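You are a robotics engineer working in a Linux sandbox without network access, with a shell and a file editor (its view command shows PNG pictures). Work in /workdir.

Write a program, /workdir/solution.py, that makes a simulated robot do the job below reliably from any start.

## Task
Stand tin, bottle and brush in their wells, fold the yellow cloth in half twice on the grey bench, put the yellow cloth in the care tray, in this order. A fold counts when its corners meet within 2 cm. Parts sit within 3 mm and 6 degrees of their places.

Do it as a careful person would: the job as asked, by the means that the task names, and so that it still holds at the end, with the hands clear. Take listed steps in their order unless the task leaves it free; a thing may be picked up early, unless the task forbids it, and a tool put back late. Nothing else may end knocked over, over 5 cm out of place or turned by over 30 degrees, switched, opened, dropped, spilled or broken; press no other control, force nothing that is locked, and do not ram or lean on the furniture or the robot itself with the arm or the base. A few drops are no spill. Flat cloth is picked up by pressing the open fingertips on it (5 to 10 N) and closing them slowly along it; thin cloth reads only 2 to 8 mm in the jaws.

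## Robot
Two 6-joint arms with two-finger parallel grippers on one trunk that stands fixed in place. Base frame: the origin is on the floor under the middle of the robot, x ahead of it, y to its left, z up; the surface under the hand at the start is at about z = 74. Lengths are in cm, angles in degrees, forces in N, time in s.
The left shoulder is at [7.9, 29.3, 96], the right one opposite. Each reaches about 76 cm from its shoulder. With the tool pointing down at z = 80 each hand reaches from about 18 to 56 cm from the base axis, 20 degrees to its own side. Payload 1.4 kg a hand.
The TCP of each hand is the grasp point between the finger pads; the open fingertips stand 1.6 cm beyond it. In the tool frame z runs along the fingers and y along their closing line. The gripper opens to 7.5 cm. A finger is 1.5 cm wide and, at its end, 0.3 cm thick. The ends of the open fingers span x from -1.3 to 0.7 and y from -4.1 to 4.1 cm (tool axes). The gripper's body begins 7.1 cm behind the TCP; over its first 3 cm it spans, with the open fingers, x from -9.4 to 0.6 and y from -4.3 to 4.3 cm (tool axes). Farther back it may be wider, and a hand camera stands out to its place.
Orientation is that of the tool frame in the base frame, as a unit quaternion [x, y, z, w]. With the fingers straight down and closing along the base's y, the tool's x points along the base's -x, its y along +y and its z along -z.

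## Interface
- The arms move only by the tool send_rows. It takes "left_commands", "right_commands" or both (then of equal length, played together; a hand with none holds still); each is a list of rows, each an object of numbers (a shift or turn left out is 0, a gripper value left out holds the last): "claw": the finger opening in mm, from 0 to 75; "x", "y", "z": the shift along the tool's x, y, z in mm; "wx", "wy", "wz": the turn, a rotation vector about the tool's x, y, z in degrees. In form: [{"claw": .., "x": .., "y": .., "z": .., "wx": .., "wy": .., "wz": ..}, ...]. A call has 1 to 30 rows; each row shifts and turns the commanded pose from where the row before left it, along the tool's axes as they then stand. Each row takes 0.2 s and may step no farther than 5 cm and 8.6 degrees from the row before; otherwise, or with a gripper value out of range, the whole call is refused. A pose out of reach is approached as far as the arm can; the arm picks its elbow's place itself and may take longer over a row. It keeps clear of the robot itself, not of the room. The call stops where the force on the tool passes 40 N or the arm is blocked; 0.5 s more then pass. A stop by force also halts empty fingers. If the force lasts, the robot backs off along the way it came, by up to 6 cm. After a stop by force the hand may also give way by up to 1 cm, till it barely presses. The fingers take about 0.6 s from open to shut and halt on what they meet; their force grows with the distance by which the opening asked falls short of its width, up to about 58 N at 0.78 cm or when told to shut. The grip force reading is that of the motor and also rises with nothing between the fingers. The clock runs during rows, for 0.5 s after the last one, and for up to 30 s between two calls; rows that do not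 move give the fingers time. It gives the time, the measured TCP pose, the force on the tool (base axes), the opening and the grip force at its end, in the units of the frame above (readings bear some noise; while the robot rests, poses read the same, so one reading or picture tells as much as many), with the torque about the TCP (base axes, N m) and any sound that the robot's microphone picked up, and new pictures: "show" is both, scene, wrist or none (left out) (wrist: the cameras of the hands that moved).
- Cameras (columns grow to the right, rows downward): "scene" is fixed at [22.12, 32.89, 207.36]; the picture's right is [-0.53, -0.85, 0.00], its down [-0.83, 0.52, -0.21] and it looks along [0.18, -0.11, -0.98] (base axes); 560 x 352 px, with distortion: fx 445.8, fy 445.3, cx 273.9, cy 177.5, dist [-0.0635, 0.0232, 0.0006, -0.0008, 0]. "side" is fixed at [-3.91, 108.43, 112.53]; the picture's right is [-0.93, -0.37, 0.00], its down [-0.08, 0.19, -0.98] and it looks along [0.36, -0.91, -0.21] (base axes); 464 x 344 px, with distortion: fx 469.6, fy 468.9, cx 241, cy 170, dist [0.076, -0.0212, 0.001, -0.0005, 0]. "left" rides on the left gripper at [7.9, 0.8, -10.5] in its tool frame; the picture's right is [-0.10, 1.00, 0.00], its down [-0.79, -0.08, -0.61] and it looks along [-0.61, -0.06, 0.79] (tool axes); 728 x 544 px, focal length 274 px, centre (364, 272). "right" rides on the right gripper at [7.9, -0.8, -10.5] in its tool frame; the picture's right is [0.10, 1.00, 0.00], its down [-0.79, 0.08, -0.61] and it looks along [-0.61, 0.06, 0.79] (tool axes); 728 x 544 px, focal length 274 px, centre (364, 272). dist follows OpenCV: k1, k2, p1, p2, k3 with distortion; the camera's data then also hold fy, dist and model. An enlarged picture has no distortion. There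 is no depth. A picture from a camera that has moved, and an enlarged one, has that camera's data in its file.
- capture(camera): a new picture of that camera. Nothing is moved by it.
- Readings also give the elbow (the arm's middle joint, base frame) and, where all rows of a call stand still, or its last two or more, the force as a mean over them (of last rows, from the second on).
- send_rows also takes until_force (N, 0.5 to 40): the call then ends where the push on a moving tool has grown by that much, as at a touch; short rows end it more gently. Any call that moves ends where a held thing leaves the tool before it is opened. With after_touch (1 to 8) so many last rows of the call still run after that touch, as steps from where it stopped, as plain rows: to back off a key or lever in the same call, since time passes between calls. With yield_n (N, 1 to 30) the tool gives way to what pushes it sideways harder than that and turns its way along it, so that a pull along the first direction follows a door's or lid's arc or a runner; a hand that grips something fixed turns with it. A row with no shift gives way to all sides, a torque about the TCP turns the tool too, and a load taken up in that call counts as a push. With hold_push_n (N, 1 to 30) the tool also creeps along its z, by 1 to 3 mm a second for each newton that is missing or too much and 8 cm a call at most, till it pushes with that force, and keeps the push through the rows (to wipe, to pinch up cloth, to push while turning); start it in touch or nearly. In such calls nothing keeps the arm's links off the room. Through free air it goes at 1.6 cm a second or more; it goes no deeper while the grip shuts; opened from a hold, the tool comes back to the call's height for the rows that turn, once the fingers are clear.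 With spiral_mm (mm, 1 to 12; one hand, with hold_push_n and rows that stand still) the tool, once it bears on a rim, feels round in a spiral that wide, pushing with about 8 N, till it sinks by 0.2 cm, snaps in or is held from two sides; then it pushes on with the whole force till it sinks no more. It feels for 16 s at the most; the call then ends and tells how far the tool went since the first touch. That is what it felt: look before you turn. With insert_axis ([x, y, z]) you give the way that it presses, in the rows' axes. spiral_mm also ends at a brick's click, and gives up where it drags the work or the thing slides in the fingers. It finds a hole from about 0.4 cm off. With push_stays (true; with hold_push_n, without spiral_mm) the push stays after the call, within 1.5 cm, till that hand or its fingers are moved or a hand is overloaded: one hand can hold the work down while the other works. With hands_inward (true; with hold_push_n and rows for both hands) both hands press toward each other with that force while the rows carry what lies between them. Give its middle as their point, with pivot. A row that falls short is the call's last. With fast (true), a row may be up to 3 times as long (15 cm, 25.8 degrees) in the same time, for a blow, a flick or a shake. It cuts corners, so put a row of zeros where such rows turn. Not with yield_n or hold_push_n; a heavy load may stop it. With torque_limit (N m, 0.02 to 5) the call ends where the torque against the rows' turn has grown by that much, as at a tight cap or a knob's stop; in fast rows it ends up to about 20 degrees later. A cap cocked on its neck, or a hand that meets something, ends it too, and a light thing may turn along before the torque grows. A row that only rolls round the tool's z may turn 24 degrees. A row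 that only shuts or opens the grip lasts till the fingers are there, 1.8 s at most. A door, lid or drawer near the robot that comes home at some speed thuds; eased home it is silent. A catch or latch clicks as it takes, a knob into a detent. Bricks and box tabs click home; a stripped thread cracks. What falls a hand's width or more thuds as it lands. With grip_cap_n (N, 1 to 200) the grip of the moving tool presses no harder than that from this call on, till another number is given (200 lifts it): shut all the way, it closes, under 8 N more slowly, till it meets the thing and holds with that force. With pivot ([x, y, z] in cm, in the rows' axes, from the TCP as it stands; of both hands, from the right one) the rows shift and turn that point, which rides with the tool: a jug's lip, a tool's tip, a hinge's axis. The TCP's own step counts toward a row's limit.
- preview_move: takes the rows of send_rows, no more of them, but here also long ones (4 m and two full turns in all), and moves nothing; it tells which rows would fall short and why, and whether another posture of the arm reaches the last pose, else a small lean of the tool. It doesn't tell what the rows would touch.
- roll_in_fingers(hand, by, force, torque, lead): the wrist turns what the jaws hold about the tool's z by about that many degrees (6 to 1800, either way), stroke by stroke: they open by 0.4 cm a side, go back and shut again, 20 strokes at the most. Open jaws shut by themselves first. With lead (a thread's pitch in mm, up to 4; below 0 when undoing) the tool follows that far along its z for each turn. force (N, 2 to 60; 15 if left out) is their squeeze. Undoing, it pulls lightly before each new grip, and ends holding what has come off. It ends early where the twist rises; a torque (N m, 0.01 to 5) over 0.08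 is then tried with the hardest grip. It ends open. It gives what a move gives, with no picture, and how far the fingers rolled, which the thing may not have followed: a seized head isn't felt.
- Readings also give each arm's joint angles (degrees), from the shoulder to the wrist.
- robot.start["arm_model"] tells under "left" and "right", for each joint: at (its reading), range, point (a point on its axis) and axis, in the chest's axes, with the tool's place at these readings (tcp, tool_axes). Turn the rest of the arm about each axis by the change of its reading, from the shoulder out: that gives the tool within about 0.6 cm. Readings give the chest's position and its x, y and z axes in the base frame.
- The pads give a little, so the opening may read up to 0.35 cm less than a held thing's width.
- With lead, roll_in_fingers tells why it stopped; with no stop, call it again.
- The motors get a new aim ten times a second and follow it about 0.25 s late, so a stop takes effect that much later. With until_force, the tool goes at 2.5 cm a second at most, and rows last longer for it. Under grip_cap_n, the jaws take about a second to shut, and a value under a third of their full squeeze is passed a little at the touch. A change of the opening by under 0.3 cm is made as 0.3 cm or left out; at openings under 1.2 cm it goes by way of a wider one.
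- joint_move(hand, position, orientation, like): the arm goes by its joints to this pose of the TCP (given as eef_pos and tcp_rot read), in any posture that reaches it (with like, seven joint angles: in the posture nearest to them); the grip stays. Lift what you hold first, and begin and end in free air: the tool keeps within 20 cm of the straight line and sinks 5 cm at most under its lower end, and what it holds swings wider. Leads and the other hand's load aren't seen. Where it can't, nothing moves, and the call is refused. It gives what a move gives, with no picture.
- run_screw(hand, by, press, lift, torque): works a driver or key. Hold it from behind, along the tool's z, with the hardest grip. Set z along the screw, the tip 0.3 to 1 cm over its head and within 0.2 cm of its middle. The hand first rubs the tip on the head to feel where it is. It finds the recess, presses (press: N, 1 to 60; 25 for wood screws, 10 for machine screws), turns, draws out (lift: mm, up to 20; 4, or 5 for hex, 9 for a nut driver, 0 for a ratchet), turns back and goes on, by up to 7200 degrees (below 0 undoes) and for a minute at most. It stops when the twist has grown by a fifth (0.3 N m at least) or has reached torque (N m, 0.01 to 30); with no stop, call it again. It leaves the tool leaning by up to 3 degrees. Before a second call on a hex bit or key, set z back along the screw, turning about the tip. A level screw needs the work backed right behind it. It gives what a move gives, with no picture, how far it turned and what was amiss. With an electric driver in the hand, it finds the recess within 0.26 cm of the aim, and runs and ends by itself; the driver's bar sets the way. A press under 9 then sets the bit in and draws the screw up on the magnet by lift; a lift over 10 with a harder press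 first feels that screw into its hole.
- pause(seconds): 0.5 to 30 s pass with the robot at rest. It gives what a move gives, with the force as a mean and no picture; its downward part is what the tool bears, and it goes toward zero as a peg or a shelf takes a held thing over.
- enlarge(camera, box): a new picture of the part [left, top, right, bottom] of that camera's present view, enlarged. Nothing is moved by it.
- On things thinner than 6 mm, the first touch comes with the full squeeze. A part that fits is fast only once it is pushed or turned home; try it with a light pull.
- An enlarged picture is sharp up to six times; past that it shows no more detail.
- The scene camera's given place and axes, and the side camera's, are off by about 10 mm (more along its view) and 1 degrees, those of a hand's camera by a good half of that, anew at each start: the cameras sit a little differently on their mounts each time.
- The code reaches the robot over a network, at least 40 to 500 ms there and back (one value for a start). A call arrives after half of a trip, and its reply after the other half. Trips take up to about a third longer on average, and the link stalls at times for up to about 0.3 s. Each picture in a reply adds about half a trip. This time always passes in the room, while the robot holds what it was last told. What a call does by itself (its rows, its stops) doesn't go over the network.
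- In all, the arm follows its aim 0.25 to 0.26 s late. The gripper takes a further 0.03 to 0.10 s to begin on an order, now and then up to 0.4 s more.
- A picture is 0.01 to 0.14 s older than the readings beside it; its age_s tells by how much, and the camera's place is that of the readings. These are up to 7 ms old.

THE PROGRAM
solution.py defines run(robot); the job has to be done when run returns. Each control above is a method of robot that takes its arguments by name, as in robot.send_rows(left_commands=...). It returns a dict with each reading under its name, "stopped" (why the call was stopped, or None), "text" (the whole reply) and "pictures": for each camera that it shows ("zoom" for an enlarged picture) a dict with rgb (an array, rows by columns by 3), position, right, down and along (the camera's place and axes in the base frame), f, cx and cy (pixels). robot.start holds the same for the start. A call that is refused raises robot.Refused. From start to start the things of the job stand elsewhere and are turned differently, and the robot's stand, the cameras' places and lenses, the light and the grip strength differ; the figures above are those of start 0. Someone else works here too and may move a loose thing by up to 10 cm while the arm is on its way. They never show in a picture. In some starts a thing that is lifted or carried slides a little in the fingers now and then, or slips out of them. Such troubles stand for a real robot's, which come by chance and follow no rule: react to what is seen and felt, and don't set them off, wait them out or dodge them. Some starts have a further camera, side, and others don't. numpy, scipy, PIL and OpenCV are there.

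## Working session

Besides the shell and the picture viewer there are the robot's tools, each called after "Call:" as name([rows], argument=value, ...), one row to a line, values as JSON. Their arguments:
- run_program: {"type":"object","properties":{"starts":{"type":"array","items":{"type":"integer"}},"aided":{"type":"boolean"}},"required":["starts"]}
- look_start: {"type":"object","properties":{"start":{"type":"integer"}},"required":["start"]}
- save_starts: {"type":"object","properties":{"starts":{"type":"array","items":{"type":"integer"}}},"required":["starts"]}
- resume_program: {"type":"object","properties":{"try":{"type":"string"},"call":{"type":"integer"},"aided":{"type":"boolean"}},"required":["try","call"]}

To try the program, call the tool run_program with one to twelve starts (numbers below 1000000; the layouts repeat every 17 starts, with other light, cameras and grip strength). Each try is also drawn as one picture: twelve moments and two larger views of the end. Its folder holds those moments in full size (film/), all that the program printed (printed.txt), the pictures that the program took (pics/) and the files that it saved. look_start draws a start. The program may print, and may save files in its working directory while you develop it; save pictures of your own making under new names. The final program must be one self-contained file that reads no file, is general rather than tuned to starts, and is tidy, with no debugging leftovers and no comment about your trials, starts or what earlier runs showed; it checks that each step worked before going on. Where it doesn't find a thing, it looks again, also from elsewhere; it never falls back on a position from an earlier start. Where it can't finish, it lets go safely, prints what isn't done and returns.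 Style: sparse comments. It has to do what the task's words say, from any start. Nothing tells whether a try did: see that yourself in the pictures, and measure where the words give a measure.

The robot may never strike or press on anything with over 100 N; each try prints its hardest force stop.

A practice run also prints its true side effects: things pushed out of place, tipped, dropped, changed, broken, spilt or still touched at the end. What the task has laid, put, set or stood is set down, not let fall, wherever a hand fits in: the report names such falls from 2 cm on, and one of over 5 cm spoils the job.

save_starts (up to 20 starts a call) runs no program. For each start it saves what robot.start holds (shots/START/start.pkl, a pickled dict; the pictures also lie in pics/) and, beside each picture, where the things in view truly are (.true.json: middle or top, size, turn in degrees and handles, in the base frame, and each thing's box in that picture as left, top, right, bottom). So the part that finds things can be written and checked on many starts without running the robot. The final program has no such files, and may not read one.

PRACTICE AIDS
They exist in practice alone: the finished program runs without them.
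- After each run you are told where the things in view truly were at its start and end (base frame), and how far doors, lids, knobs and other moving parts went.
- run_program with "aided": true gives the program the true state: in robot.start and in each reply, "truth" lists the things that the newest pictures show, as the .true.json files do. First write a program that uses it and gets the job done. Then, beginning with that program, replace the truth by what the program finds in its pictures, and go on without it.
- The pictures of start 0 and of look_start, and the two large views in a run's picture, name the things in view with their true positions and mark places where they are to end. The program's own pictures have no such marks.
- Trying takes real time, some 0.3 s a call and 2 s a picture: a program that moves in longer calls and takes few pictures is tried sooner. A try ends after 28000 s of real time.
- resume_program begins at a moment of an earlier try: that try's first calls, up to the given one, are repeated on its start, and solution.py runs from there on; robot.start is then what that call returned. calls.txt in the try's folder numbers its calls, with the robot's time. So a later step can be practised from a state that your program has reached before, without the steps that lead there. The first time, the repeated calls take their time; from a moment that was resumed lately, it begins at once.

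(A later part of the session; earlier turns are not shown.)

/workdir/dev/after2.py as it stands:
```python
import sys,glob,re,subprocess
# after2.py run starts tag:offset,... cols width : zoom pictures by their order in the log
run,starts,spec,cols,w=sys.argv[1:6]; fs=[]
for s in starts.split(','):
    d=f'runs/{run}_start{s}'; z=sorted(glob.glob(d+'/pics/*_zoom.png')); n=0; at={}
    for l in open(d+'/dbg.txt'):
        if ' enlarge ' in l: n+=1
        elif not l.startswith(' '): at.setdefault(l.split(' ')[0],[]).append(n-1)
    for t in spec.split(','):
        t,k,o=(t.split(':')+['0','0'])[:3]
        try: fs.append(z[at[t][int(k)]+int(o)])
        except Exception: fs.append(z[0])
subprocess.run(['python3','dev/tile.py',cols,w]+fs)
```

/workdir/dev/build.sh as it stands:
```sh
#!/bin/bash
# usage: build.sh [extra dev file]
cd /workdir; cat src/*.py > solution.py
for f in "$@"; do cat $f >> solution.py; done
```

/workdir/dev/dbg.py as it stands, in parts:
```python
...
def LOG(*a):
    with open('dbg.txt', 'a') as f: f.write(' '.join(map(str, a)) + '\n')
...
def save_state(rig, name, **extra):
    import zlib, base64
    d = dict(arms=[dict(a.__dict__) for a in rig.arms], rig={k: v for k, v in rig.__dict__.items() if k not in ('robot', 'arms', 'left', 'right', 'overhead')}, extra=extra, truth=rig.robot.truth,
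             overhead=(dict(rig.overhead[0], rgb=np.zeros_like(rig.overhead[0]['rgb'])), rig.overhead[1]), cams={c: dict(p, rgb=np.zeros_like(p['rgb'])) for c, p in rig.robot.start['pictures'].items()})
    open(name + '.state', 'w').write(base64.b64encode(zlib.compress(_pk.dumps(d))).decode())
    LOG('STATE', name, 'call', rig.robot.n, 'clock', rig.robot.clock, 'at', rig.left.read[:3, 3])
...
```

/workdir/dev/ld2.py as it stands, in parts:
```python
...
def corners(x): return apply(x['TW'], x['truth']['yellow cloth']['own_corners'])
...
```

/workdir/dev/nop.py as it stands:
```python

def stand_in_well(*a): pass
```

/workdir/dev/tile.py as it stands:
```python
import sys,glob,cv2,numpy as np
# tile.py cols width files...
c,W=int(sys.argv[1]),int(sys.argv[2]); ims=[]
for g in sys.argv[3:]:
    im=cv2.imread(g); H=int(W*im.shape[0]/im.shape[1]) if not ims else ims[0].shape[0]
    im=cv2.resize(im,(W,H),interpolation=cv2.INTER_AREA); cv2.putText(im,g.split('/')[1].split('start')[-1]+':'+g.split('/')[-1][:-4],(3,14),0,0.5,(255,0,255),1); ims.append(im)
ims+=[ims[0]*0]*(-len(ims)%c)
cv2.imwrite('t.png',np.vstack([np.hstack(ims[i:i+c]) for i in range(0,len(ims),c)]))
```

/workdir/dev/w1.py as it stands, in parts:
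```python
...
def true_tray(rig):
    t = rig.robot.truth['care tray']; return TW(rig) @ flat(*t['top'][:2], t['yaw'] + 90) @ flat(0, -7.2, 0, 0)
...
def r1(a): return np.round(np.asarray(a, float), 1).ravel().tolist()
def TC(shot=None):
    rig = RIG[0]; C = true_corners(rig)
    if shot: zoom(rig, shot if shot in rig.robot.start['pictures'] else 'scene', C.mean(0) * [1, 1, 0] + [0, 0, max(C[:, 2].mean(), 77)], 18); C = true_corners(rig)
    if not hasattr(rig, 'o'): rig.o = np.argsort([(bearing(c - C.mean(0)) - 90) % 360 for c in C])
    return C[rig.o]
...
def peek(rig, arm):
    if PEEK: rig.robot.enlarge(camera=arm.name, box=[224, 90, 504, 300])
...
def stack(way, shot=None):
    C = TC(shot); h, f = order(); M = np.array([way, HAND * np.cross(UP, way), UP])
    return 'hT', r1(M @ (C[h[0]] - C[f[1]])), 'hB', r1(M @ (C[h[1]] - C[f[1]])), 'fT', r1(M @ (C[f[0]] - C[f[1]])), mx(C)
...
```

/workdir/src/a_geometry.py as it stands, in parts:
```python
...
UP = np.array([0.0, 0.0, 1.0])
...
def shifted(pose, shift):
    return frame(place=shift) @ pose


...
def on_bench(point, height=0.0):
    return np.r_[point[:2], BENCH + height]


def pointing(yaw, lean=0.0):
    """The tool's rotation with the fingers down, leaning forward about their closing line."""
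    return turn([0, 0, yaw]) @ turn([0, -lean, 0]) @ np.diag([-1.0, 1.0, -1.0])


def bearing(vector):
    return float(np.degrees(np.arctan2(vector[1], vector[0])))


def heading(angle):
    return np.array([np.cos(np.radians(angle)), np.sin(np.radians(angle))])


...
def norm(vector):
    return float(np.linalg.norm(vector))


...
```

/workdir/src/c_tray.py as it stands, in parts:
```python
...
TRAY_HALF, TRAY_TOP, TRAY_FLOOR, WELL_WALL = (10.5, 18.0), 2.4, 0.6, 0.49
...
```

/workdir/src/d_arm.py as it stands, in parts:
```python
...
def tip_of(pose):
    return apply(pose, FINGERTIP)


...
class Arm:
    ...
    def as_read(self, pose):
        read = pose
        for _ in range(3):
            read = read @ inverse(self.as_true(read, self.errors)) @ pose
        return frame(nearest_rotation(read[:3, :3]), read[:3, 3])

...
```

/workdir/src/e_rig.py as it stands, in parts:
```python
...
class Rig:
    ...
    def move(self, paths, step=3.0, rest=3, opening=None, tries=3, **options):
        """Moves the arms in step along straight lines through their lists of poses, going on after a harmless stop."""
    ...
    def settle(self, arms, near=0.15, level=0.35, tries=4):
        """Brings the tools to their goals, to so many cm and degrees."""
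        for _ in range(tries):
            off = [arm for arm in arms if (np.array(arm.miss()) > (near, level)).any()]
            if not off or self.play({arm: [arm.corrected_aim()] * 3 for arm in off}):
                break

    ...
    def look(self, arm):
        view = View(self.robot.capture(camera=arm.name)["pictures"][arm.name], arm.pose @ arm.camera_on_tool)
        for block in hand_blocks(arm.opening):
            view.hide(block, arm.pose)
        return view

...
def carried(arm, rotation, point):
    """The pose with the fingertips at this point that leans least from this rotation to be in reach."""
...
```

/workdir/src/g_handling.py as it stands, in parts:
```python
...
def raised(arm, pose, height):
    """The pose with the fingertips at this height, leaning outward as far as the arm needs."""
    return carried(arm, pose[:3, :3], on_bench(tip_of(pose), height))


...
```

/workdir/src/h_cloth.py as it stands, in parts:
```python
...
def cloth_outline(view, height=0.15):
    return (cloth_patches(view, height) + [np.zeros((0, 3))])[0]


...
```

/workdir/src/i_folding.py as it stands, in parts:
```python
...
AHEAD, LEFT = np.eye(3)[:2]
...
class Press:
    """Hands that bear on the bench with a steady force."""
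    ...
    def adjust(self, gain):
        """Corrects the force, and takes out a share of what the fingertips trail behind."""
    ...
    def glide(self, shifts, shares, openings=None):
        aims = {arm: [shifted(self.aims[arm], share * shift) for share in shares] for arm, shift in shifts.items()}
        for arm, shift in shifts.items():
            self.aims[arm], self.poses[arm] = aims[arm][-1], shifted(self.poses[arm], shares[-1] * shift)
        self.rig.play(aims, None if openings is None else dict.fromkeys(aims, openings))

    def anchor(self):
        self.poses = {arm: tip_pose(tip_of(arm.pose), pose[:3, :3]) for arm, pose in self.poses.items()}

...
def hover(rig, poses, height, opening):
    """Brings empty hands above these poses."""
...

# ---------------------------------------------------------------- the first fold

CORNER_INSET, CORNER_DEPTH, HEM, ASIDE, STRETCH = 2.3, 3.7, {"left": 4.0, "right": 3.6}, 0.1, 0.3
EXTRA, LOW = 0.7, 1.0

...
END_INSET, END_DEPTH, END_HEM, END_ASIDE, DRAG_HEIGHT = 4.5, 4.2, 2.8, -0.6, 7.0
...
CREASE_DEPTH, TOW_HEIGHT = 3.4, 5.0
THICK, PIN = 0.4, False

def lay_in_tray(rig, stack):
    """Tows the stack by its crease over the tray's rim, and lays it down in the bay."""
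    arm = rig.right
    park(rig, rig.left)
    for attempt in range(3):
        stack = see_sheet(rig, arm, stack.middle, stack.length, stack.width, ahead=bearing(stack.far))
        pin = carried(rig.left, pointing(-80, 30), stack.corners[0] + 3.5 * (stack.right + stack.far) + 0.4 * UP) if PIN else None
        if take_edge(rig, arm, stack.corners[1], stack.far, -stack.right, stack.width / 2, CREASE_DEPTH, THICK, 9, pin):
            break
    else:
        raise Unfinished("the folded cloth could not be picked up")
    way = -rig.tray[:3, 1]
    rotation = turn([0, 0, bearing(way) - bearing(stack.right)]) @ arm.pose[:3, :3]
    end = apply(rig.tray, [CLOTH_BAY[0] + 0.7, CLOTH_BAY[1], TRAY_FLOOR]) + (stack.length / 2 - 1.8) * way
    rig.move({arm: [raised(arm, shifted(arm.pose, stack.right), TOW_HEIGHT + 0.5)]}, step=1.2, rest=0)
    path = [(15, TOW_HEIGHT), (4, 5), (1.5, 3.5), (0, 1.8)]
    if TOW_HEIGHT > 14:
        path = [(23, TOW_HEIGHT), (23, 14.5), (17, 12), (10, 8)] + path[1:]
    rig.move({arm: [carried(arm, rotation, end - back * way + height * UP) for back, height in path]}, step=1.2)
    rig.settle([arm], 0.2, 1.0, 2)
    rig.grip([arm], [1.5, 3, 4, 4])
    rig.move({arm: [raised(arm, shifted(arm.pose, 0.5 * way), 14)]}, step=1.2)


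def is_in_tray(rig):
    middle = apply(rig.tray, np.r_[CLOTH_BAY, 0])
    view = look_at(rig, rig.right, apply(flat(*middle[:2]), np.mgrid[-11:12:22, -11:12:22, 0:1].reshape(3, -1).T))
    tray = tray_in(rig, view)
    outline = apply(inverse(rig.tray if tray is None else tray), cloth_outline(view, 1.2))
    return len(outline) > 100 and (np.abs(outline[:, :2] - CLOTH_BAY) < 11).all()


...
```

View /workdir/t.png

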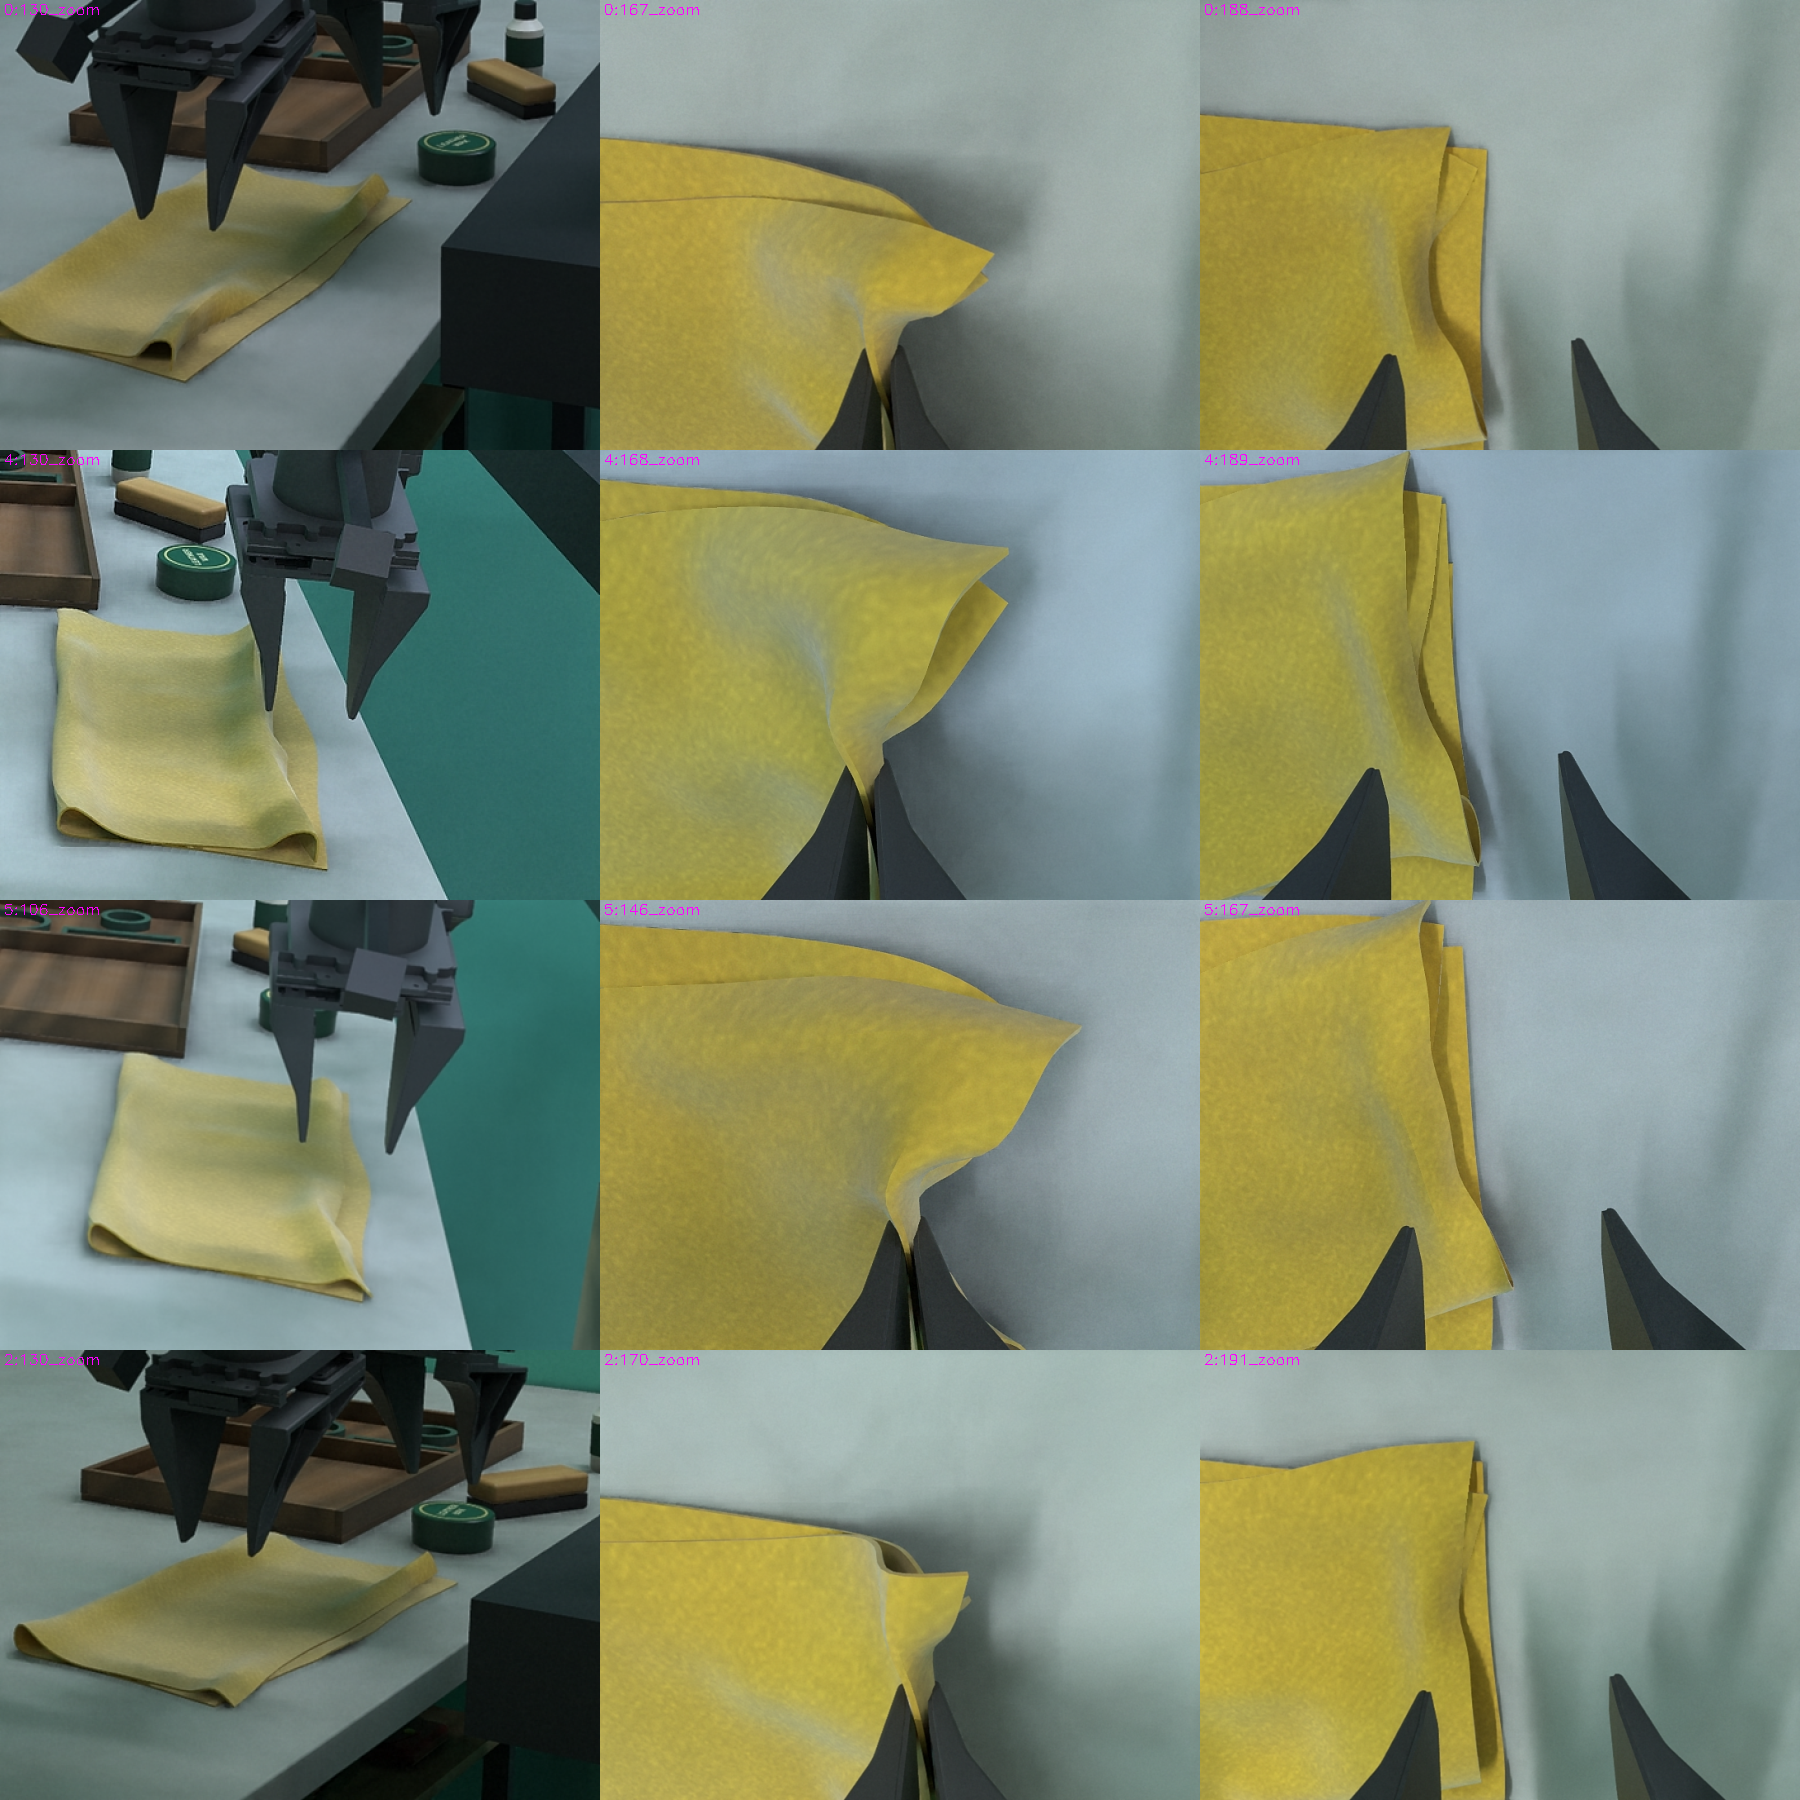

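```bash
cd /workdir; python3 dev/after2.py 047 1,6,7,8 LAY_IN_TWO,TAKE_EDGE,TURN_STRIP_OVER,LAY_IN_FOUR:0:-1 4 450; for s in 1 6 7 8; do grep -h -E 'from tip|TURN_STRIP|^CLOTH_CORNER' runs/047_start$s/dbg.txt | tail -n +7 | tr '\n' '|' | sed 's/CLOTH_CORNER//g'; echo; done
```

```text
 [(3, [-0.3, 0.1], [0.1]), (0, [-0.3, 0.4], [0.3])]|TAKE_EDGE (True, 0.23, 'from tip', [-3.0, -3.2, 0.3, -2.1, -2.6, 0.4])|TURN_STRIP_OVER ([1.2, 1.2], 'free', [1.8, 0.4, 0.0])| [(2, [-0.1, -0.1], [0.1]), (1, [-0.4, 1.7], [0.1])]| [(2, [-0.2, -0.0], [0.1]), (1, [-0.5, 1.9], [0.1])]| [(2, [-0.2, 0.1], [0.1]), (1, [-0.5, 1.9], [0.1])]| []|
 [(0, [-0.2, 0.0], [0.1]), (3, [-1.3, -0.5], [0.1])]|TAKE_EDGE (True, 0.37, 'from tip', [-1.6, -1.5, 1.3, -2.8, -1.9, -0.4])|TURN_STRIP_OVER ([4.1, -0.5], 'free', [0.8, -0.7, -0.2])| [(2, [-0.1, 0.0], [0.3]), (1, [0.6, 0.7], [0.1])]| [(2, [-0.1, -0.1], [0.3]), (1, [0.6, 0.6], [0.1])]| [(2, [-0.0, 0.1], [0.3]), (1, [0.7, 0.8], [0.1])]| None|
 [(0, [0.4, 0.2], [0.1]), (3, [-1.0, -0.8], [0.1])]|TAKE_EDGE (True, 0.27, 'from tip', [1.1, -4.3, 4.2, -0.3, -3.4, 3.0])|TURN_STRIP_OVER ([1.8, 1.2], 'free', [1.8, 0.8, 0.0])| [(2, [0.2, -0.0], [0.1]), (1, [-0.6, 1.8], [0.1])]| [(2, [0.3, 0.2], [0.1]), (1, [-0.4, 2.0], [0.1])]| [(2, [0.3, 0.2], [0.1]), (1, [-0.4, 2.0], [0.1])]| []|
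 [(3, [-0.2, -0.2], [0.1]), (0, [-2.8, -0.1], [0.2])]|TAKE_EDGE (True, 0.31, 'from tip', [-0.3, -0.6, 2.8, 0.9, -2.5, 3.5])|TURN_STRIP_OVER ([3.4, 0.4], 'free', [1.0, -0.8, 0.0])| [(2, [0.2, 0.3], [0.6]), (1, [1.0, 1.4], [0.6])]| [(2, [-0.1, 0.0], [0.6]), (1, [0.7, 1.1], [0.6])]| [(2, [0.0, 0.0], [0.5]), (1, [0.8, 1.1], [0.5])]| []|
```

View /workdir/t.png

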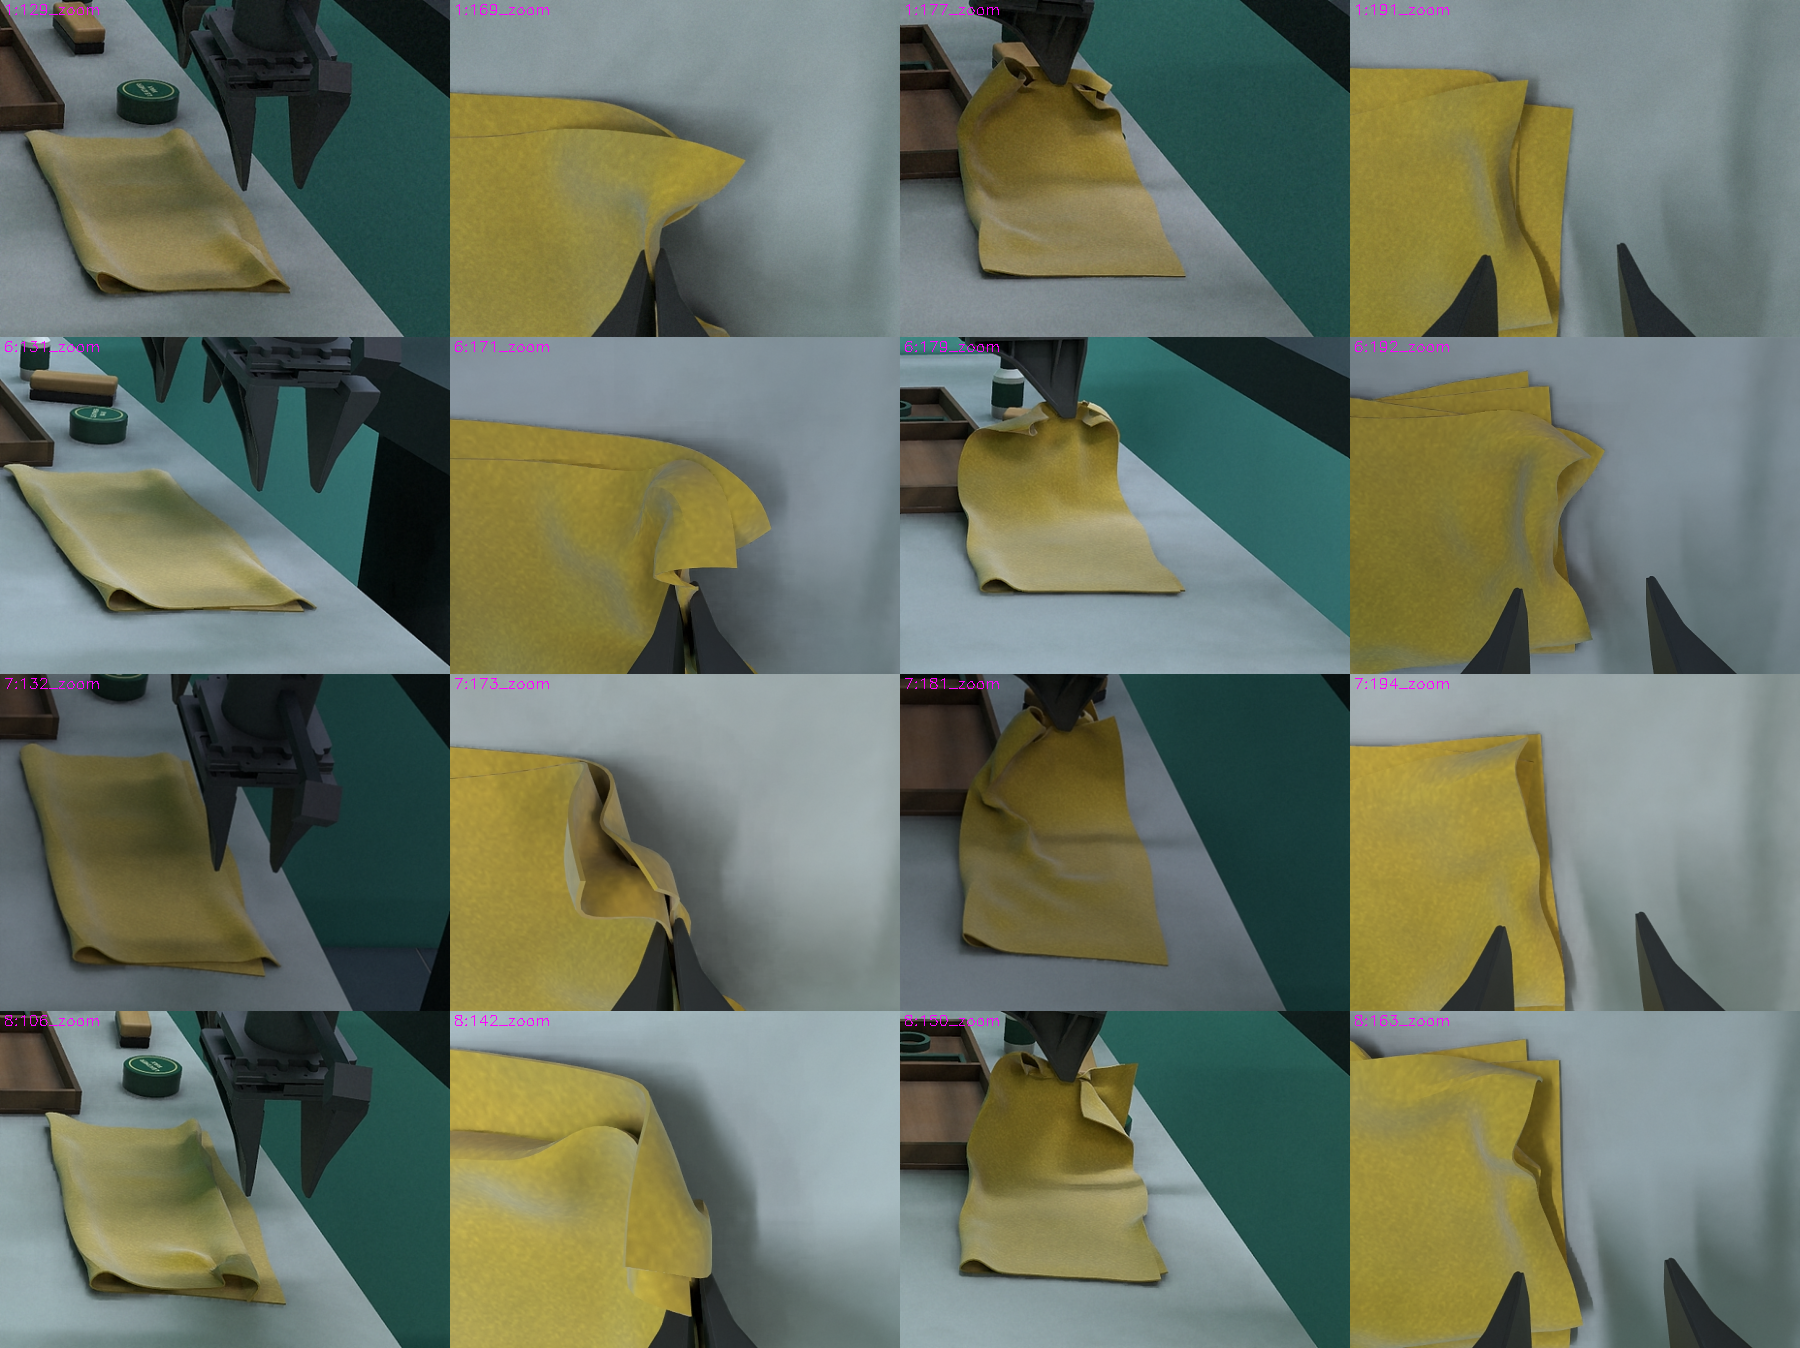

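```bash
cd /workdir; cat src/h_cloth.py src/e_rig.py src/j_job.py; grep -n "^def \|^class \|^[A-Z_, ]* =" src/a_geometry.py src/b_pictures.py src/c_tray.py src/d_arm.py | cut -d: -f3-
```

```text
# ---------------------------------------------------------------- seeing the cloth and the bench

def outlines(view, mask, blocked, z):
    """The outlines of a mask's patches on a level, largest first, without their blocked parts."""
    mask = cv2.morphologyEx((mask & (view.hidden == 0)).astype(np.uint8), cv2.MORPH_OPEN, np.ones((3, 3), np.uint8))
    contours = cv2.findContours(mask, cv2.RETR_EXTERNAL, cv2.CHAIN_APPROX_NONE)[0]
    blocked = np.pad((view.hidden | blocked)[1:-1, 1:-1], 1, constant_values=1)
    blocked = cv2.dilate(blocked, np.ones((5, 5), np.uint8))
    patches = []
    for contour in sorted(contours, key=cv2.contourArea, reverse=True)[:5]:
        pixels = contour[blocked[contour[:, 0, 1], contour[:, 0, 0]] == 0, 0]
        points = view.on_level(pixels, z)
        points = points[(apply(inverse(view.pose), points)[:, 2] > 0) & (np.abs(points[:, :2] - (45, 15)) < 55).all(1)]
        if len(points) > 30:
            points[:, 2] = BENCH
            patches.append(points[np.unique(np.rint(points / 0.15), axis=0, return_index=True)[1]])
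    return patches


def cloth_patches(view, height=0.15):
    return outlines(view, is_yellow(view.rgb), False, BENCH + height)


def cloth_outline(view, height=0.15):
    return (cloth_patches(view, height) + [np.zeros((0, 3))])[0]


def fit_side(outline, start, end, width):
    """The straight part of an outline near a line, as a point and a direction, or None."""
    middle, along = (start + end) / 2, unit(end - start)
    across = np.cross(UP, along)
    run, off = (outline - middle) @ along, (outline - middle) @ across
    near = (np.abs(run) < norm(end - start) / 2) & (np.abs(off) < width)
    run, off = run[near], off[near]
    if len(run) < 12:
        return None
    slopes, offsets = np.mgrid[-0.3:0.31:0.02, -width:width:0.1].reshape(2, -1)
    votes = np.maximum(1 - ((off - slopes[:, None] * run - offsets[:, None]) / 0.35) ** 2, 0).sum(1)
    best = (votes * (1 - np.abs(slopes))).argmax()
    close = np.abs(off - slopes[best] * run - offsets[best]) < 0.4
    if close.sum() < 12 or np.ptp(run[close]) < 2:
        return None
    slope, offset = np.polyfit(run[close], off[close], 1)
    return middle + offset * across, unit(along + slope * across)


def crossing(first, second):
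    (point, along), (other, way) = first, second
    return point + along * np.cross(other - point, way)[2] / np.cross(along, way)[2]


def bench_edge(view, start, end, width):
    """The bench's edge near a line, as a point and a direction, or None."""
    cloth = cv2.dilate(is_yellow(view.rgb).astype(np.uint8), np.ones((7, 7), np.uint8))
    patches = outlines(view, (view.rgb.min(-1) > 0.52) | (cloth > 0), cloth, BENCH)
    return fit_side(patches[0], start, end, width) if patches else None


def cloth_corner(view, guess, outward, radius, height=0.15):
    """The cloth's outermost corner near a guess, or None."""
    outline = cloth_outline(view, height)
    near = outline[np.linalg.norm(outline - guess, axis=1) < radius]
    if len(near) < 15:
        return None
    corner = near[(near @ outward).argmax()]
    around = outline[np.linalg.norm(outline - corner, axis=1) < 2.5] - corner
    aside = around @ np.cross(UP, outward)
    return corner if aside.min() < -1 and aside.max() > 1 and (around @ outward).max() < 0.2 else None


class Sheet:
    """A four-sided outline. Its corners are near left, near right, far right and far left, seen along a bearing."""

    def __init__(self, outline, ahead=0.0):
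        box = cv2.boxPoints(cv2.minAreaRect(outline[:, :2].astype(np.float32))).astype(float)
        order = np.argsort([(bearing(corner - box.mean(0)) - 90 - ahead) % 360 for corner in box])
        box = np.c_[box, np.full(4, BENCH)][order]
        sides = [fit_side(outline, start, end, 2.0) or (start, unit(end - start))
                 for start, end in zip(box, np.roll(box, -1, 0))]
        self.corners = a, b, c, d = np.array([crossing(sides[k - 1], sides[k]) for k in range(4)])
        self.middle, self.outline = self.corners.mean(0), outline
        self.length, self.width = norm(b + c - a - d) / 2, norm(c + d - a - b) / 2
        self.right = unit(b + c - a - d)
        self.far = np.cross(UP, self.right)

    def measures(self, length, width, within):
        return abs(self.length - length) < within and abs(self.width - width) < within
# ---------------------------------------------------------------- moving and looking

OUT_OF_REACH, LOST_HOLD = "out of reach", "left the tool"


class Rig:
    """The robot, moved along paths of true poses."""

    def __init__(self, robot):
        self.robot = robot
        self.arms = self.left, self.right = Arm("left", robot.start), Arm("right", robot.start)
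        self.tray = self.overhead = None

    def note(self, reply):
        for arm in self.arms:
            arm.update(reply)

    def play(self, aims, openings=None, **options):
        """Sends the arms through their aims and openings, row by row. Returns why it stopped, or None."""
        for first in range(0, len(next(iter(aims.values()))), 30):
            commands = {}
            for arm, poses in aims.items():
                rows = [arm.row_to(pose) for pose in poses[first:first + 30]]
                for row, opening in zip(rows, (openings or {}).get(arm, [])[first:]):
                    row["claw"] = round(10 * float(opening), 2)
                commands[arm.name + "_commands"] = rows
            reply = self.robot.send_rows(**commands, **options)
            self.note(reply)
            stopped = reply["stopped"] or (OUT_OF_REACH if OUT_OF_REACH in reply["text"] else None)
            if stopped:
                for arm in aims:
                    arm.restart(arm.read)
                return stopped
        return None

    def move(self, paths, step=3.0, rest=3, opening=None, tries=3, **options):
        """Moves the arms in step along straight lines through their lists of poses, going on after a harmless stop."""
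        rows = {arm: [arm.as_true(arm.goal, arm.errors)] for arm in paths}
        for poses in zip(*paths.values()):
            changes = [inverse(rows[arm][-1]) @ pose for arm, pose in zip(paths, poses)]
            count = max(max(norm(c[:3, 3]) / step, norm(turn_vector(c[:3, :3])) / 6.5) for c in changes)
            for arm, pose in zip(paths, poses):
                rows[arm] += [between(rows[arm][-1], pose, share) for share in np.linspace(0, 1, int(count) + 2)[1:]]
        passed = 0
        for _ in range(tries):
            rows = {arm: poses[passed + 1:] or poses[-1:] for arm, poses in rows.items()}
            aims = {arm: [arm.aim_for(pose) for pose in poses + poses[-1:] * rest] for arm, poses in rows.items()}
            stopped = self.play(aims, None if opening is None else dict.fromkeys(paths, [opening]), **options)
            if not stopped or not (OUT_OF_REACH in stopped or LOST_HOLD in stopped):
                break
            passed = 1 + np.argmin(sum(np.linalg.norm(np.array(poses)[:, :3, 3] - arm.pose[:3, 3], axis=1)
                                       for arm, poses in rows.items()))
        return stopped

    def settle(self, arms, near=0.15, level=0.35, tries=4):
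        """Brings the tools to their goals, to so many cm and degrees."""
        for _ in range(tries):
            off = [arm for arm in arms if (np.array(arm.miss()) > (near, level)).any()]
            if not off or self.play({arm: [arm.corrected_aim()] * 3 for arm in off}):
                break

    def grip(self, arms, openings, **options):
        """Sets the fingers to these openings, one after the other."""
        return self.play({arm: [arm.aim] * len(openings) for arm in arms}, {arm: openings for arm in arms}, **options)

    def jump(self, arm, pose):
        """Goes through free air by the joints, which also makes the robot's aim known."""
        read = arm.as_read(pose)
        swing, lift, bend, pitch, yaw, roll = arm.angles(read)
        like = [-arm.side * swing, lift, 0.0, bend, pitch, 90 + arm.side * yaw, arm.side * roll]
        try:
            self.note(self.robot.joint_move(hand=arm.name, position=read[:3, 3].tolist(), like=[float(a) for a in like],
                                            orientation=Rotation.from_matrix(read[:3, :3]).as_quat().tolist()))
        except self.robot.Refused:
            self.move({arm: arm.arc_to(pose)}, step=4.0)
            return
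        arm.restart(read)
        self.play({arm: [read] * 2})

    def look(self, arm):
        view = View(self.robot.capture(camera=arm.name)["pictures"][arm.name], arm.pose @ arm.camera_on_tool)
        for block in hand_blocks(arm.opening):
            view.hide(block, arm.pose)
        return view

    def overview(self, middle, half):
        """An enlarged view, from the scene camera, of the bench around a place."""
        picture, pose = self.overhead
        whole = View(picture, pose)
        around = whole.pixels(middle + half * np.c_[heading(np.arange(0, 360, 30)).T, np.zeros(12)])
        box = np.r_[np.clip(around.min(0), 0, whole.size - 20), np.clip(around.max(0), 20, whole.size)]
        return View(self.robot.enlarge(camera="scene", box=[int(v) for v in box])["pictures"]["zoom"], pose)

    def sight_tray(self, arm, view):
        """Calibrates the arm on the tray in this view, and corrects the view's pose."""
        eye = apply(inverse(self.tray), view.pose[:3, 3])
        doubt = np.array([4.0, 4.0, 4.0, 2.5, 2.5, 1.2]) / (1 + len(arm.sightings[:5]))
        guess = self.tray if len(arm.sightings) > 4 else align_tray(view, self.tray, eye, doubt)
        fit = Fit(view, guess, tray_edges, [2, 2, 2, 1, 1, 1], (12, 8, 5, 3, 3), eye)
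        if fit.hits < 120 or fit.share < 0.45:
            return False
        view.pose = self.tray @ inverse(fit.pose) @ view.pose
        arm.add_sighting(arm.read, view.pose, fit, self.tray, eye)
        return True


def within_reach(arm, place, yaw, lean, roll=0.0):
    """The pose nearest to this one that the arm reaches, by leaning more or else staying short."""
    inward = unit(np.r_[arm.foot[:2] - place[:2], 0])
    for short in np.arange(0, 40, 2.0):
        for extra in np.arange(0, max(36 - lean, 1), 5.0):
            pose = frame(pointing(yaw, lean + extra) @ turn([roll, 0, 0]), place + short * inward)
            if arm.reaches(pose):
                return pose
    raise Unfinished("no pose within the %s arm's reach" % arm.name)


def carried(arm, rotation, point):
    """The pose with the fingertips at this point that leans least from this rotation to be in reach."""
    axis = np.r_[heading(arm.toward(point) + 90), 0]
    for margin in (1.0, 0.2):
        for lean in sorted(np.arange(-20, 51, 2.5), key=lambda lean: abs(lean - 0.1)):
            pose = tip_pose(point, turn(-lean * axis) @ rotation)
            if arm.reaches(pose, margin):
                return pose
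    raise Unfinished("a place is out of the %s arm's reach" % arm.name)


def park(rig, arm):
    swing = 70 if arm is rig.left else -35
    pose = frame(pointing(swing, 10), np.r_[arm.foot[:2] + 23 * heading(swing), BENCH + 22])
    if norm(arm.pose[:3, 3] - pose[:3, 3]) > 4:
        rig.jump(arm, pose)


def locate_tray(rig):
    for attempt in range(3):
        picture = rig.robot.capture(camera="scene")["pictures"]["scene"]
        matrix = np.array([[picture["f"], 0, picture["cx"]], [0, picture.get("fy", picture["f"]), picture["cy"]], [0, 0, 1]])
        square = np.array([matrix[0], [0, picture["f"], picture["cy"]], matrix[2]])
        straight = cv2.undistort(np.asarray(picture["rgb"]), matrix, np.array(picture.get("dist", np.zeros(5))), None, square)
        view = View(dict(picture, rgb=straight), stated_pose(picture))
        fit = Fit(view, search_tray(view), tray_edges, [1, 1, 3, 1, 1, 1], (5, 4, 3, 2, 2))
        if fit.share > 0.3:
            rig.tray = flat(*fit.pose[:2, 3], bearing(fit.pose[:3, 0]))
            rig.overhead = picture, rig.tray @ inverse(fit.pose) @ view.pose
            return
        for arm in rig.arms:
            park(rig, arm)
    raise Unfinished("the tray was not found")


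def find_tray_again(rig):
    for arm in rig.arms:
        park(rig, arm)
    view = rig.overview(rig.tray[:3, 3], 35)
    fit = Fit(view, search_tray(view), tray_edges, [0.3, 0.3, 3, 1, 1, 0.2], (9, 6, 4, 3, 3))
    if fit.share < 0.3:
        raise Unfinished("the tray was not found")
    rig.tray = flat(*fit.pose[:2, 3], bearing(fit.pose[:3, 0]))


def tray_in(rig, view):
    """The tray's pose as a hand's camera sees it from close by, or None."""
    eye = apply(inverse(rig.tray), view.pose[:3, 3])

    def best_from(guess):
        starts = [guess @ flat(*step * axis, 0, 0) for axis in np.eye(2) for step in (-1.2, -0.6, 0.6, 1.2)] + [guess]
        return max((Fit(view, start, tray_edges, [0.7, 0.7, 1, 0.5, 0.5, 0.3], (12, 8, 5, 3, 3), eye) for start in starts),
                   key=lambda fit: fit.hits)

    fit = best_from(rig.tray)
    if fit.share < 0.75:
        guess = align_tray(view, rig.tray, np.zeros(3), np.array([0.2, 0.2, 4, 2, 2, 0.1]))
        fit = max(fit, best_from(guess), key=lambda fit: fit.hits)
    if fit.hits < 40 or fit.share < 0.55:
        return None
    if norm((fit.pose - rig.tray)[:2, 3]) > 0.9:
        rig.tray = flat(*fit.pose[:2, 3], bearing(fit.pose[:3, 0]))
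    return fit.pose


# Poses for calibration: the tool's place from the tray's middle, its yaw, lean and roll.
SURVEY = {
    "right": [(-8, -5, 20, 10, 25, 0), (-5, -12, 15, 65, 15, 8), (4, -6, 15, 5, 25, -8), (-6, 4, 15, -35, 20, 0),
              (-12, -8, 14, 15, 35, 0), (0, -6, 14, -10, 0, 0), (-4, -6, 17, 40, 30, -6), (-8, -2, 15, -15, 20, 8)],
    "left": [(-6, 8, 20, -55, 30, 0), (-12, 10, 14, -30, 35, 8), (2, 12, 14, -100, 25, -8), (-14, -2, 15, 0, 25, 0),
             (-2, 22, 12, -85, 30, 0), (-12, 16, 11, -10, 5, 0), (-6, 10, 16, -70, 30, 6), (-10, 6, 14, -20, 25, -6)],
}


def survey(rig, arm):
    """Calibrates an arm from pictures of the tray and of its own fingers."""
    brightest = None
    for x, y, height, yaw, lean, roll in SURVEY[arm.name]:
        rig.jump(arm, within_reach(arm, rig.tray[:3, 3] + [x, y, height], yaw, lean, roll))
        view = rig.look(arm)
        rig.sight_tray(arm, view)
        brightest = view.rgb if brightest is None else np.maximum(brightest, view.rgb)
        if len(arm.sightings) == 6:
            break
    if len(arm.sightings) < 4:
        raise Unfinished("the %s arm could not be calibrated" % arm.name)
    view.rgb, view.hidden = brightest, np.zeros_like(view.hidden)
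    arm.fit_fingers(view, arm.opening)


# ---------------------------------------------------------------- the job

STEPS = ["stand the tin in its well", "stand the bottle in its well", "stand the brush in its well",
         "fold the cloth once", "fold the cloth a second time", "put the cloth in the tray"]


def work(rig):
    """Does the steps in their order, and yields after each."""
    locate_tray(rig)
    park(rig, rig.left)
    survey(rig, rig.right)
    parts = make_parts()
    for part in parts:
        stand_in_well(rig, part, parts)
        yield
    go_above(rig, rig.right, rig.right.pose)
    park(rig, rig.right)
    survey(rig, rig.left)
    corner = folding_corner(rig)
    strip = fold_once(rig, corner + 15 * LEFT)
    yield
    stack = fold_again(rig, strip, corner + 16.5 * LEFT)
    yield
    lay_in_tray(rig, stack)
    if not is_in_tray(rig):
        raise Unfinished("the cloth does not lie within the tray")
    yield


def withdraw(rig):
    """Sets down whatever a hand still holds, and takes the hands clear."""
    for arm in rig.arms:
        if arm.squeezing and arm.opening > CLOTH_HELD:
            point = on_bench(tip_of(arm.pose))
            point[1] = min(point[1], 30)
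            height = tip_of(arm.pose)[2] - BENCH
            rig.move({arm: [carried(arm, arm.pose[:3, :3], point + z * UP) for z in (height, 1.2)]}, step=0.5, until_force=8)
            rig.grip([arm], [arm.opening + 1.5] * 4)
        if tip_of(arm.pose)[2] < BENCH + SAFE_HEIGHT:
            rig.move({arm: [raised(arm, arm.pose, SAFE_HEIGHT + 2)]}, step=1.2)
        park(rig, arm)


def run(robot):
    rig, done = Rig(robot), 0
    try:
        for _ in work(rig):
            done += 1
    except (Unfinished, robot.Refused) as reason:
        print("Not done: %s (%s)." % (", ".join(STEPS[done:]), reason))
    else:
        print("All steps are done.")
    try:
        withdraw(rig)
    except (Unfinished, robot.Refused) as reason:
        print("The hands could not be taken clear (%s)." % reason)
BENCH = 74.0
UP = np.array([0.0, 0.0, 1.0])
class Unfinished(Exception):
def turn(vector):
def turn_vector(matrix):
def frame(rotation=np.eye(3), place=(0, 0, 0)):
def inverse(pose):
def apply(pose, points):
def about(pivot, change):
def change_of(pivot, pose):
def shifted(pose, shift):
def between(first, second, share):
def flat(x, y, yaw=0.0, z=BENCH):
def on_bench(point, height=0.0):
def pointing(yaw, lean=0.0):
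def bearing(vector):
def heading(angle):
def wrap(angle, period=360.0):
def norm(vector):
def unit(vectors):
def nearest_rotation(matrix):
class View:
class Plan:
def is_brown(rgb):
def is_green(rgb):
def is_yellow(rgb):
def edges(points, along, outward, contrast):
def find_edges(view, pose, model, reach):
class Fit:
def circle(radius, count, middle=(0, 0)):
def rectangle(half, spacing, middle=(0, 0)):
def level_edges(shape, z, contrast):
def faces(shape, eye):
def wall_outline(shape, foot, top, eye, contrast):
TRAY_HALF, TRAY_TOP, TRAY_FLOOR, WELL_WALL = (10.5, 18.0), 2.4, 0.6, 0.49
TIN_WELL, BOTTLE_WELL, BRUSH_WELL, CLOTH_BAY = (5.71, -10.53), (-4.0, -14.03), (-4.0, -7.41), (0.0, 7.2)
TO_BROWN, TO_PALE = (1.0, -1.0, 0.0), (-0.25, 0.35, 0.35)
def tray_edges(eye):
def beyond_tray(tray, places):
def tray_pattern():
def tray_merit(view):
def align_tray(view, guess, pivot, doubt):
def search_tray(view):
FINGERTIP = np.array([0.1, 0.0, 1.6])
FINGER_BACK = np.array([[0.65, 0.31, 1.3], [0.64, 0.74, -1.1], [0.65, 2.355, -5.0]])
FINGER_FRONT = np.array([[-0.74, 0, 1.3], [-1.98, 0, -0.2], [-3.12, 0, -2.2], [-4.03, 0, -3.6]])
FINGER_END = np.array([[0.64, 0.1, 1.6], [0.64, 0.2, 1.6]])
MOUNT_DOUBT = np.array([0.5, 0.5, 0.5, 0.35, 0.35, 0.9])
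def tip_pose(point, rotation):
def tip_of(pose):
def finger_edges(opening):
def hand_blocks(opening):
class Arm:
    USUAL = np.r_[np.zeros(6), 0.1, -0.7, 0.1, 0, 0, -0.2, np.zeros(6)]
    DOUBT = np.r_[0.5, 0.6, 0.6, 4.0, 2.0, 3.0, 0.25, 0.6, 1.5, 3.0, 3.0, 0.6]
    PLAY = np.array([0.15, 0.15, 0.15, 0.2, 0.2, 0.2])
    SAG = np.array([0, 0, 0, 0.07, 0.1, 0])
    LAG = np.array([0.15, 1.1, 0.65, 0.55, 0.65, 0.5])
def stated_pose(picture):
```

```bash
cd /workdir; mkdir -p bak/src_i && cp src/*.py bak/src_i/
python3 - <<'E'
s=open('src/i_folding.py').read()
s=s.replace('''# ---------------------------------------------------------------- the first fold
''','''def pat(rig, arm, corner, inward, along, yaw, push, floor=0.0, room=9.0):
    """Pushes the layers that stand out beside a corner flush with the others, with the back of a finger."""
    def pose_at(point):
        return carried(arm, pointing(yaw), on_bench(point, floor))

    hover(rig, {arm: pose_at(corner + 2.5 * np.r_[heading(yaw), 0] - 1.5 * inward)}, 5, 0)
    rig.settle([arm], 0.3, 1.0, 1)
    outline = cloth_outline(rig.look(arm), floor + 0.3)
    near = outline[np.linalg.norm(outline - corner, axis=1) < 5]
    if len(near) < 15:
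        return None
    side = np.sort(near @ along)[2]
    edge = np.sort(near[near @ along < side + 3] @ inward)[2]
    corner = on_bench(side * along + edge * inward)
    gap = min(1.0, room)
    press = Press(rig, {arm: pose_at(corner + 1.2 * along - gap * inward)}, 3.5)
    for way in (gap - 0.3 + push, 0):
        press.adjust(0.7)
        press.glide({arm: way * inward}, (0.3, 0.6, 0.85, 1, 1, 1))
    reached = (tip_of(arm.pose) - corner) @ inward + 0.3
    press.anchor()
    arm.goal = arm.as_read(press.poses[arm])
    rig.move({arm: [shifted(press.poses[arm], shift) for shift in (0.4 * UP - 0.8 * inward, 5 * UP - 0.8 * inward)]}, step=0.8)
    return corner, reached


# ---------------------------------------------------------------- the first fold
''')
s=s.replace('''2.3, 3.7, {"left": 4.0, "right": 3.6}, 0.1, 0.3
EXTRA, LOW = 0.7, 1.0''','''2.3, 3.7, {"left": 3.4, "right": 3.0}, 0.1, 0.3
EXTRA, LOW = 0.0, 3.0''')
s=s.replace("CLOTH_BAY[0] + 0.7","CLOTH_BAY[0] + 1.5").replace("THICK, PIN = 0.4, False","THICK, PIN = 0.2, False")
open('src/i_folding.py','w').write(s)
E
cat > dev/k1.py <<'E'
def VARY(k):
    return dict(ASIDE=[0.1, 0.7, 1.2][k % 3], END_INSET=[4.5, 5.0][k // 3 % 2], TOW_HEIGHT=[5, 16][k % 2], BPAT=[0, 1.5][k // 6 % 2])
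def _pat(rig, arm, corner, inward, along, yaw, push, floor=0.0):
    t0 = true_tray(rig); C = TC(); r = pat(rig, arm, corner, inward, along, yaw, push, floor); peek(rig, arm)
    if r is None: LOG('PAT none'); return corner
    LOG('PAT', 'x' if abs(inward[0]) > 0.7 else 'y', push, 'seen', r1(r[0] @ inward - (C @ inward).min()), 'got', r1(r[1]), 'fB', r1((TC() - C)[2] @ inward), stack(rig.way), 'tray', r1(norm((true_tray(rig) - t0)[:2, 3]))); return r[0]
_fa = fold_again
def fold_again(rig, strip, place):
    st = _fa(rig, strip, place); save_state(rig, 'four', stack=st.__dict__)
    if BPAT: _pat(rig, rig.left, st.corners[0], st.far, st.right, bearing(st.right), BPAT)
    return st
_lt = lay_in_tray
def lay_in_tray(rig, st):
    _lt(rig, st); rig.way = -LEFT; is_in_tray(rig); save_state(rig, 'tray')
    c = on_bench(TC().mean(0)); x, y = rig.tray[:3, 0], rig.tray[:3, 1]
    for push in ([0.8, 1.2] if rig.k % 4 < 2 else [1.6]): c = _pat(rig, rig.right, c, x, -y, 90, push, TRAY_FLOOR)
    _pat(rig, rig.right, c, -y, x, 0, 1.2, TRAY_FLOOR)
    rig.move({rig.right: [raised(rig.right, rig.right.pose, 14)]}, step=1.5)
E
dev/build.sh dev/dbg.py dev/w1.py dev/nop.py dev/k1.py; python3 -c "import solution"; grep -n "def raised" -A8 src/*.py
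```

```text
src/g_handling.py:76:def raised(arm, pose, height):
src/g_handling.py-77-    """The pose with the fingertips at this height, leaning outward as far as the arm needs."""
src/g_handling.py-78-    return carried(arm, pose[:3, :3], on_bench(tip_of(pose), height))
src/g_handling.py-79-
src/g_handling.py-80-
src/g_handling.py-81-def go_above(rig, arm, pose):
src/g_handling.py-82-    """Brings an empty hand above a pose, by a way that passes over everything on the bench."""
src/g_handling.py-83-    if tip_of(arm.pose)[2] < BENCH + SAFE_HEIGHT - 1:
src/g_handling.py-84-        rig.move({arm: [raised(arm, arm.pose, SAFE_HEIGHT)]}, step=2.0)
```

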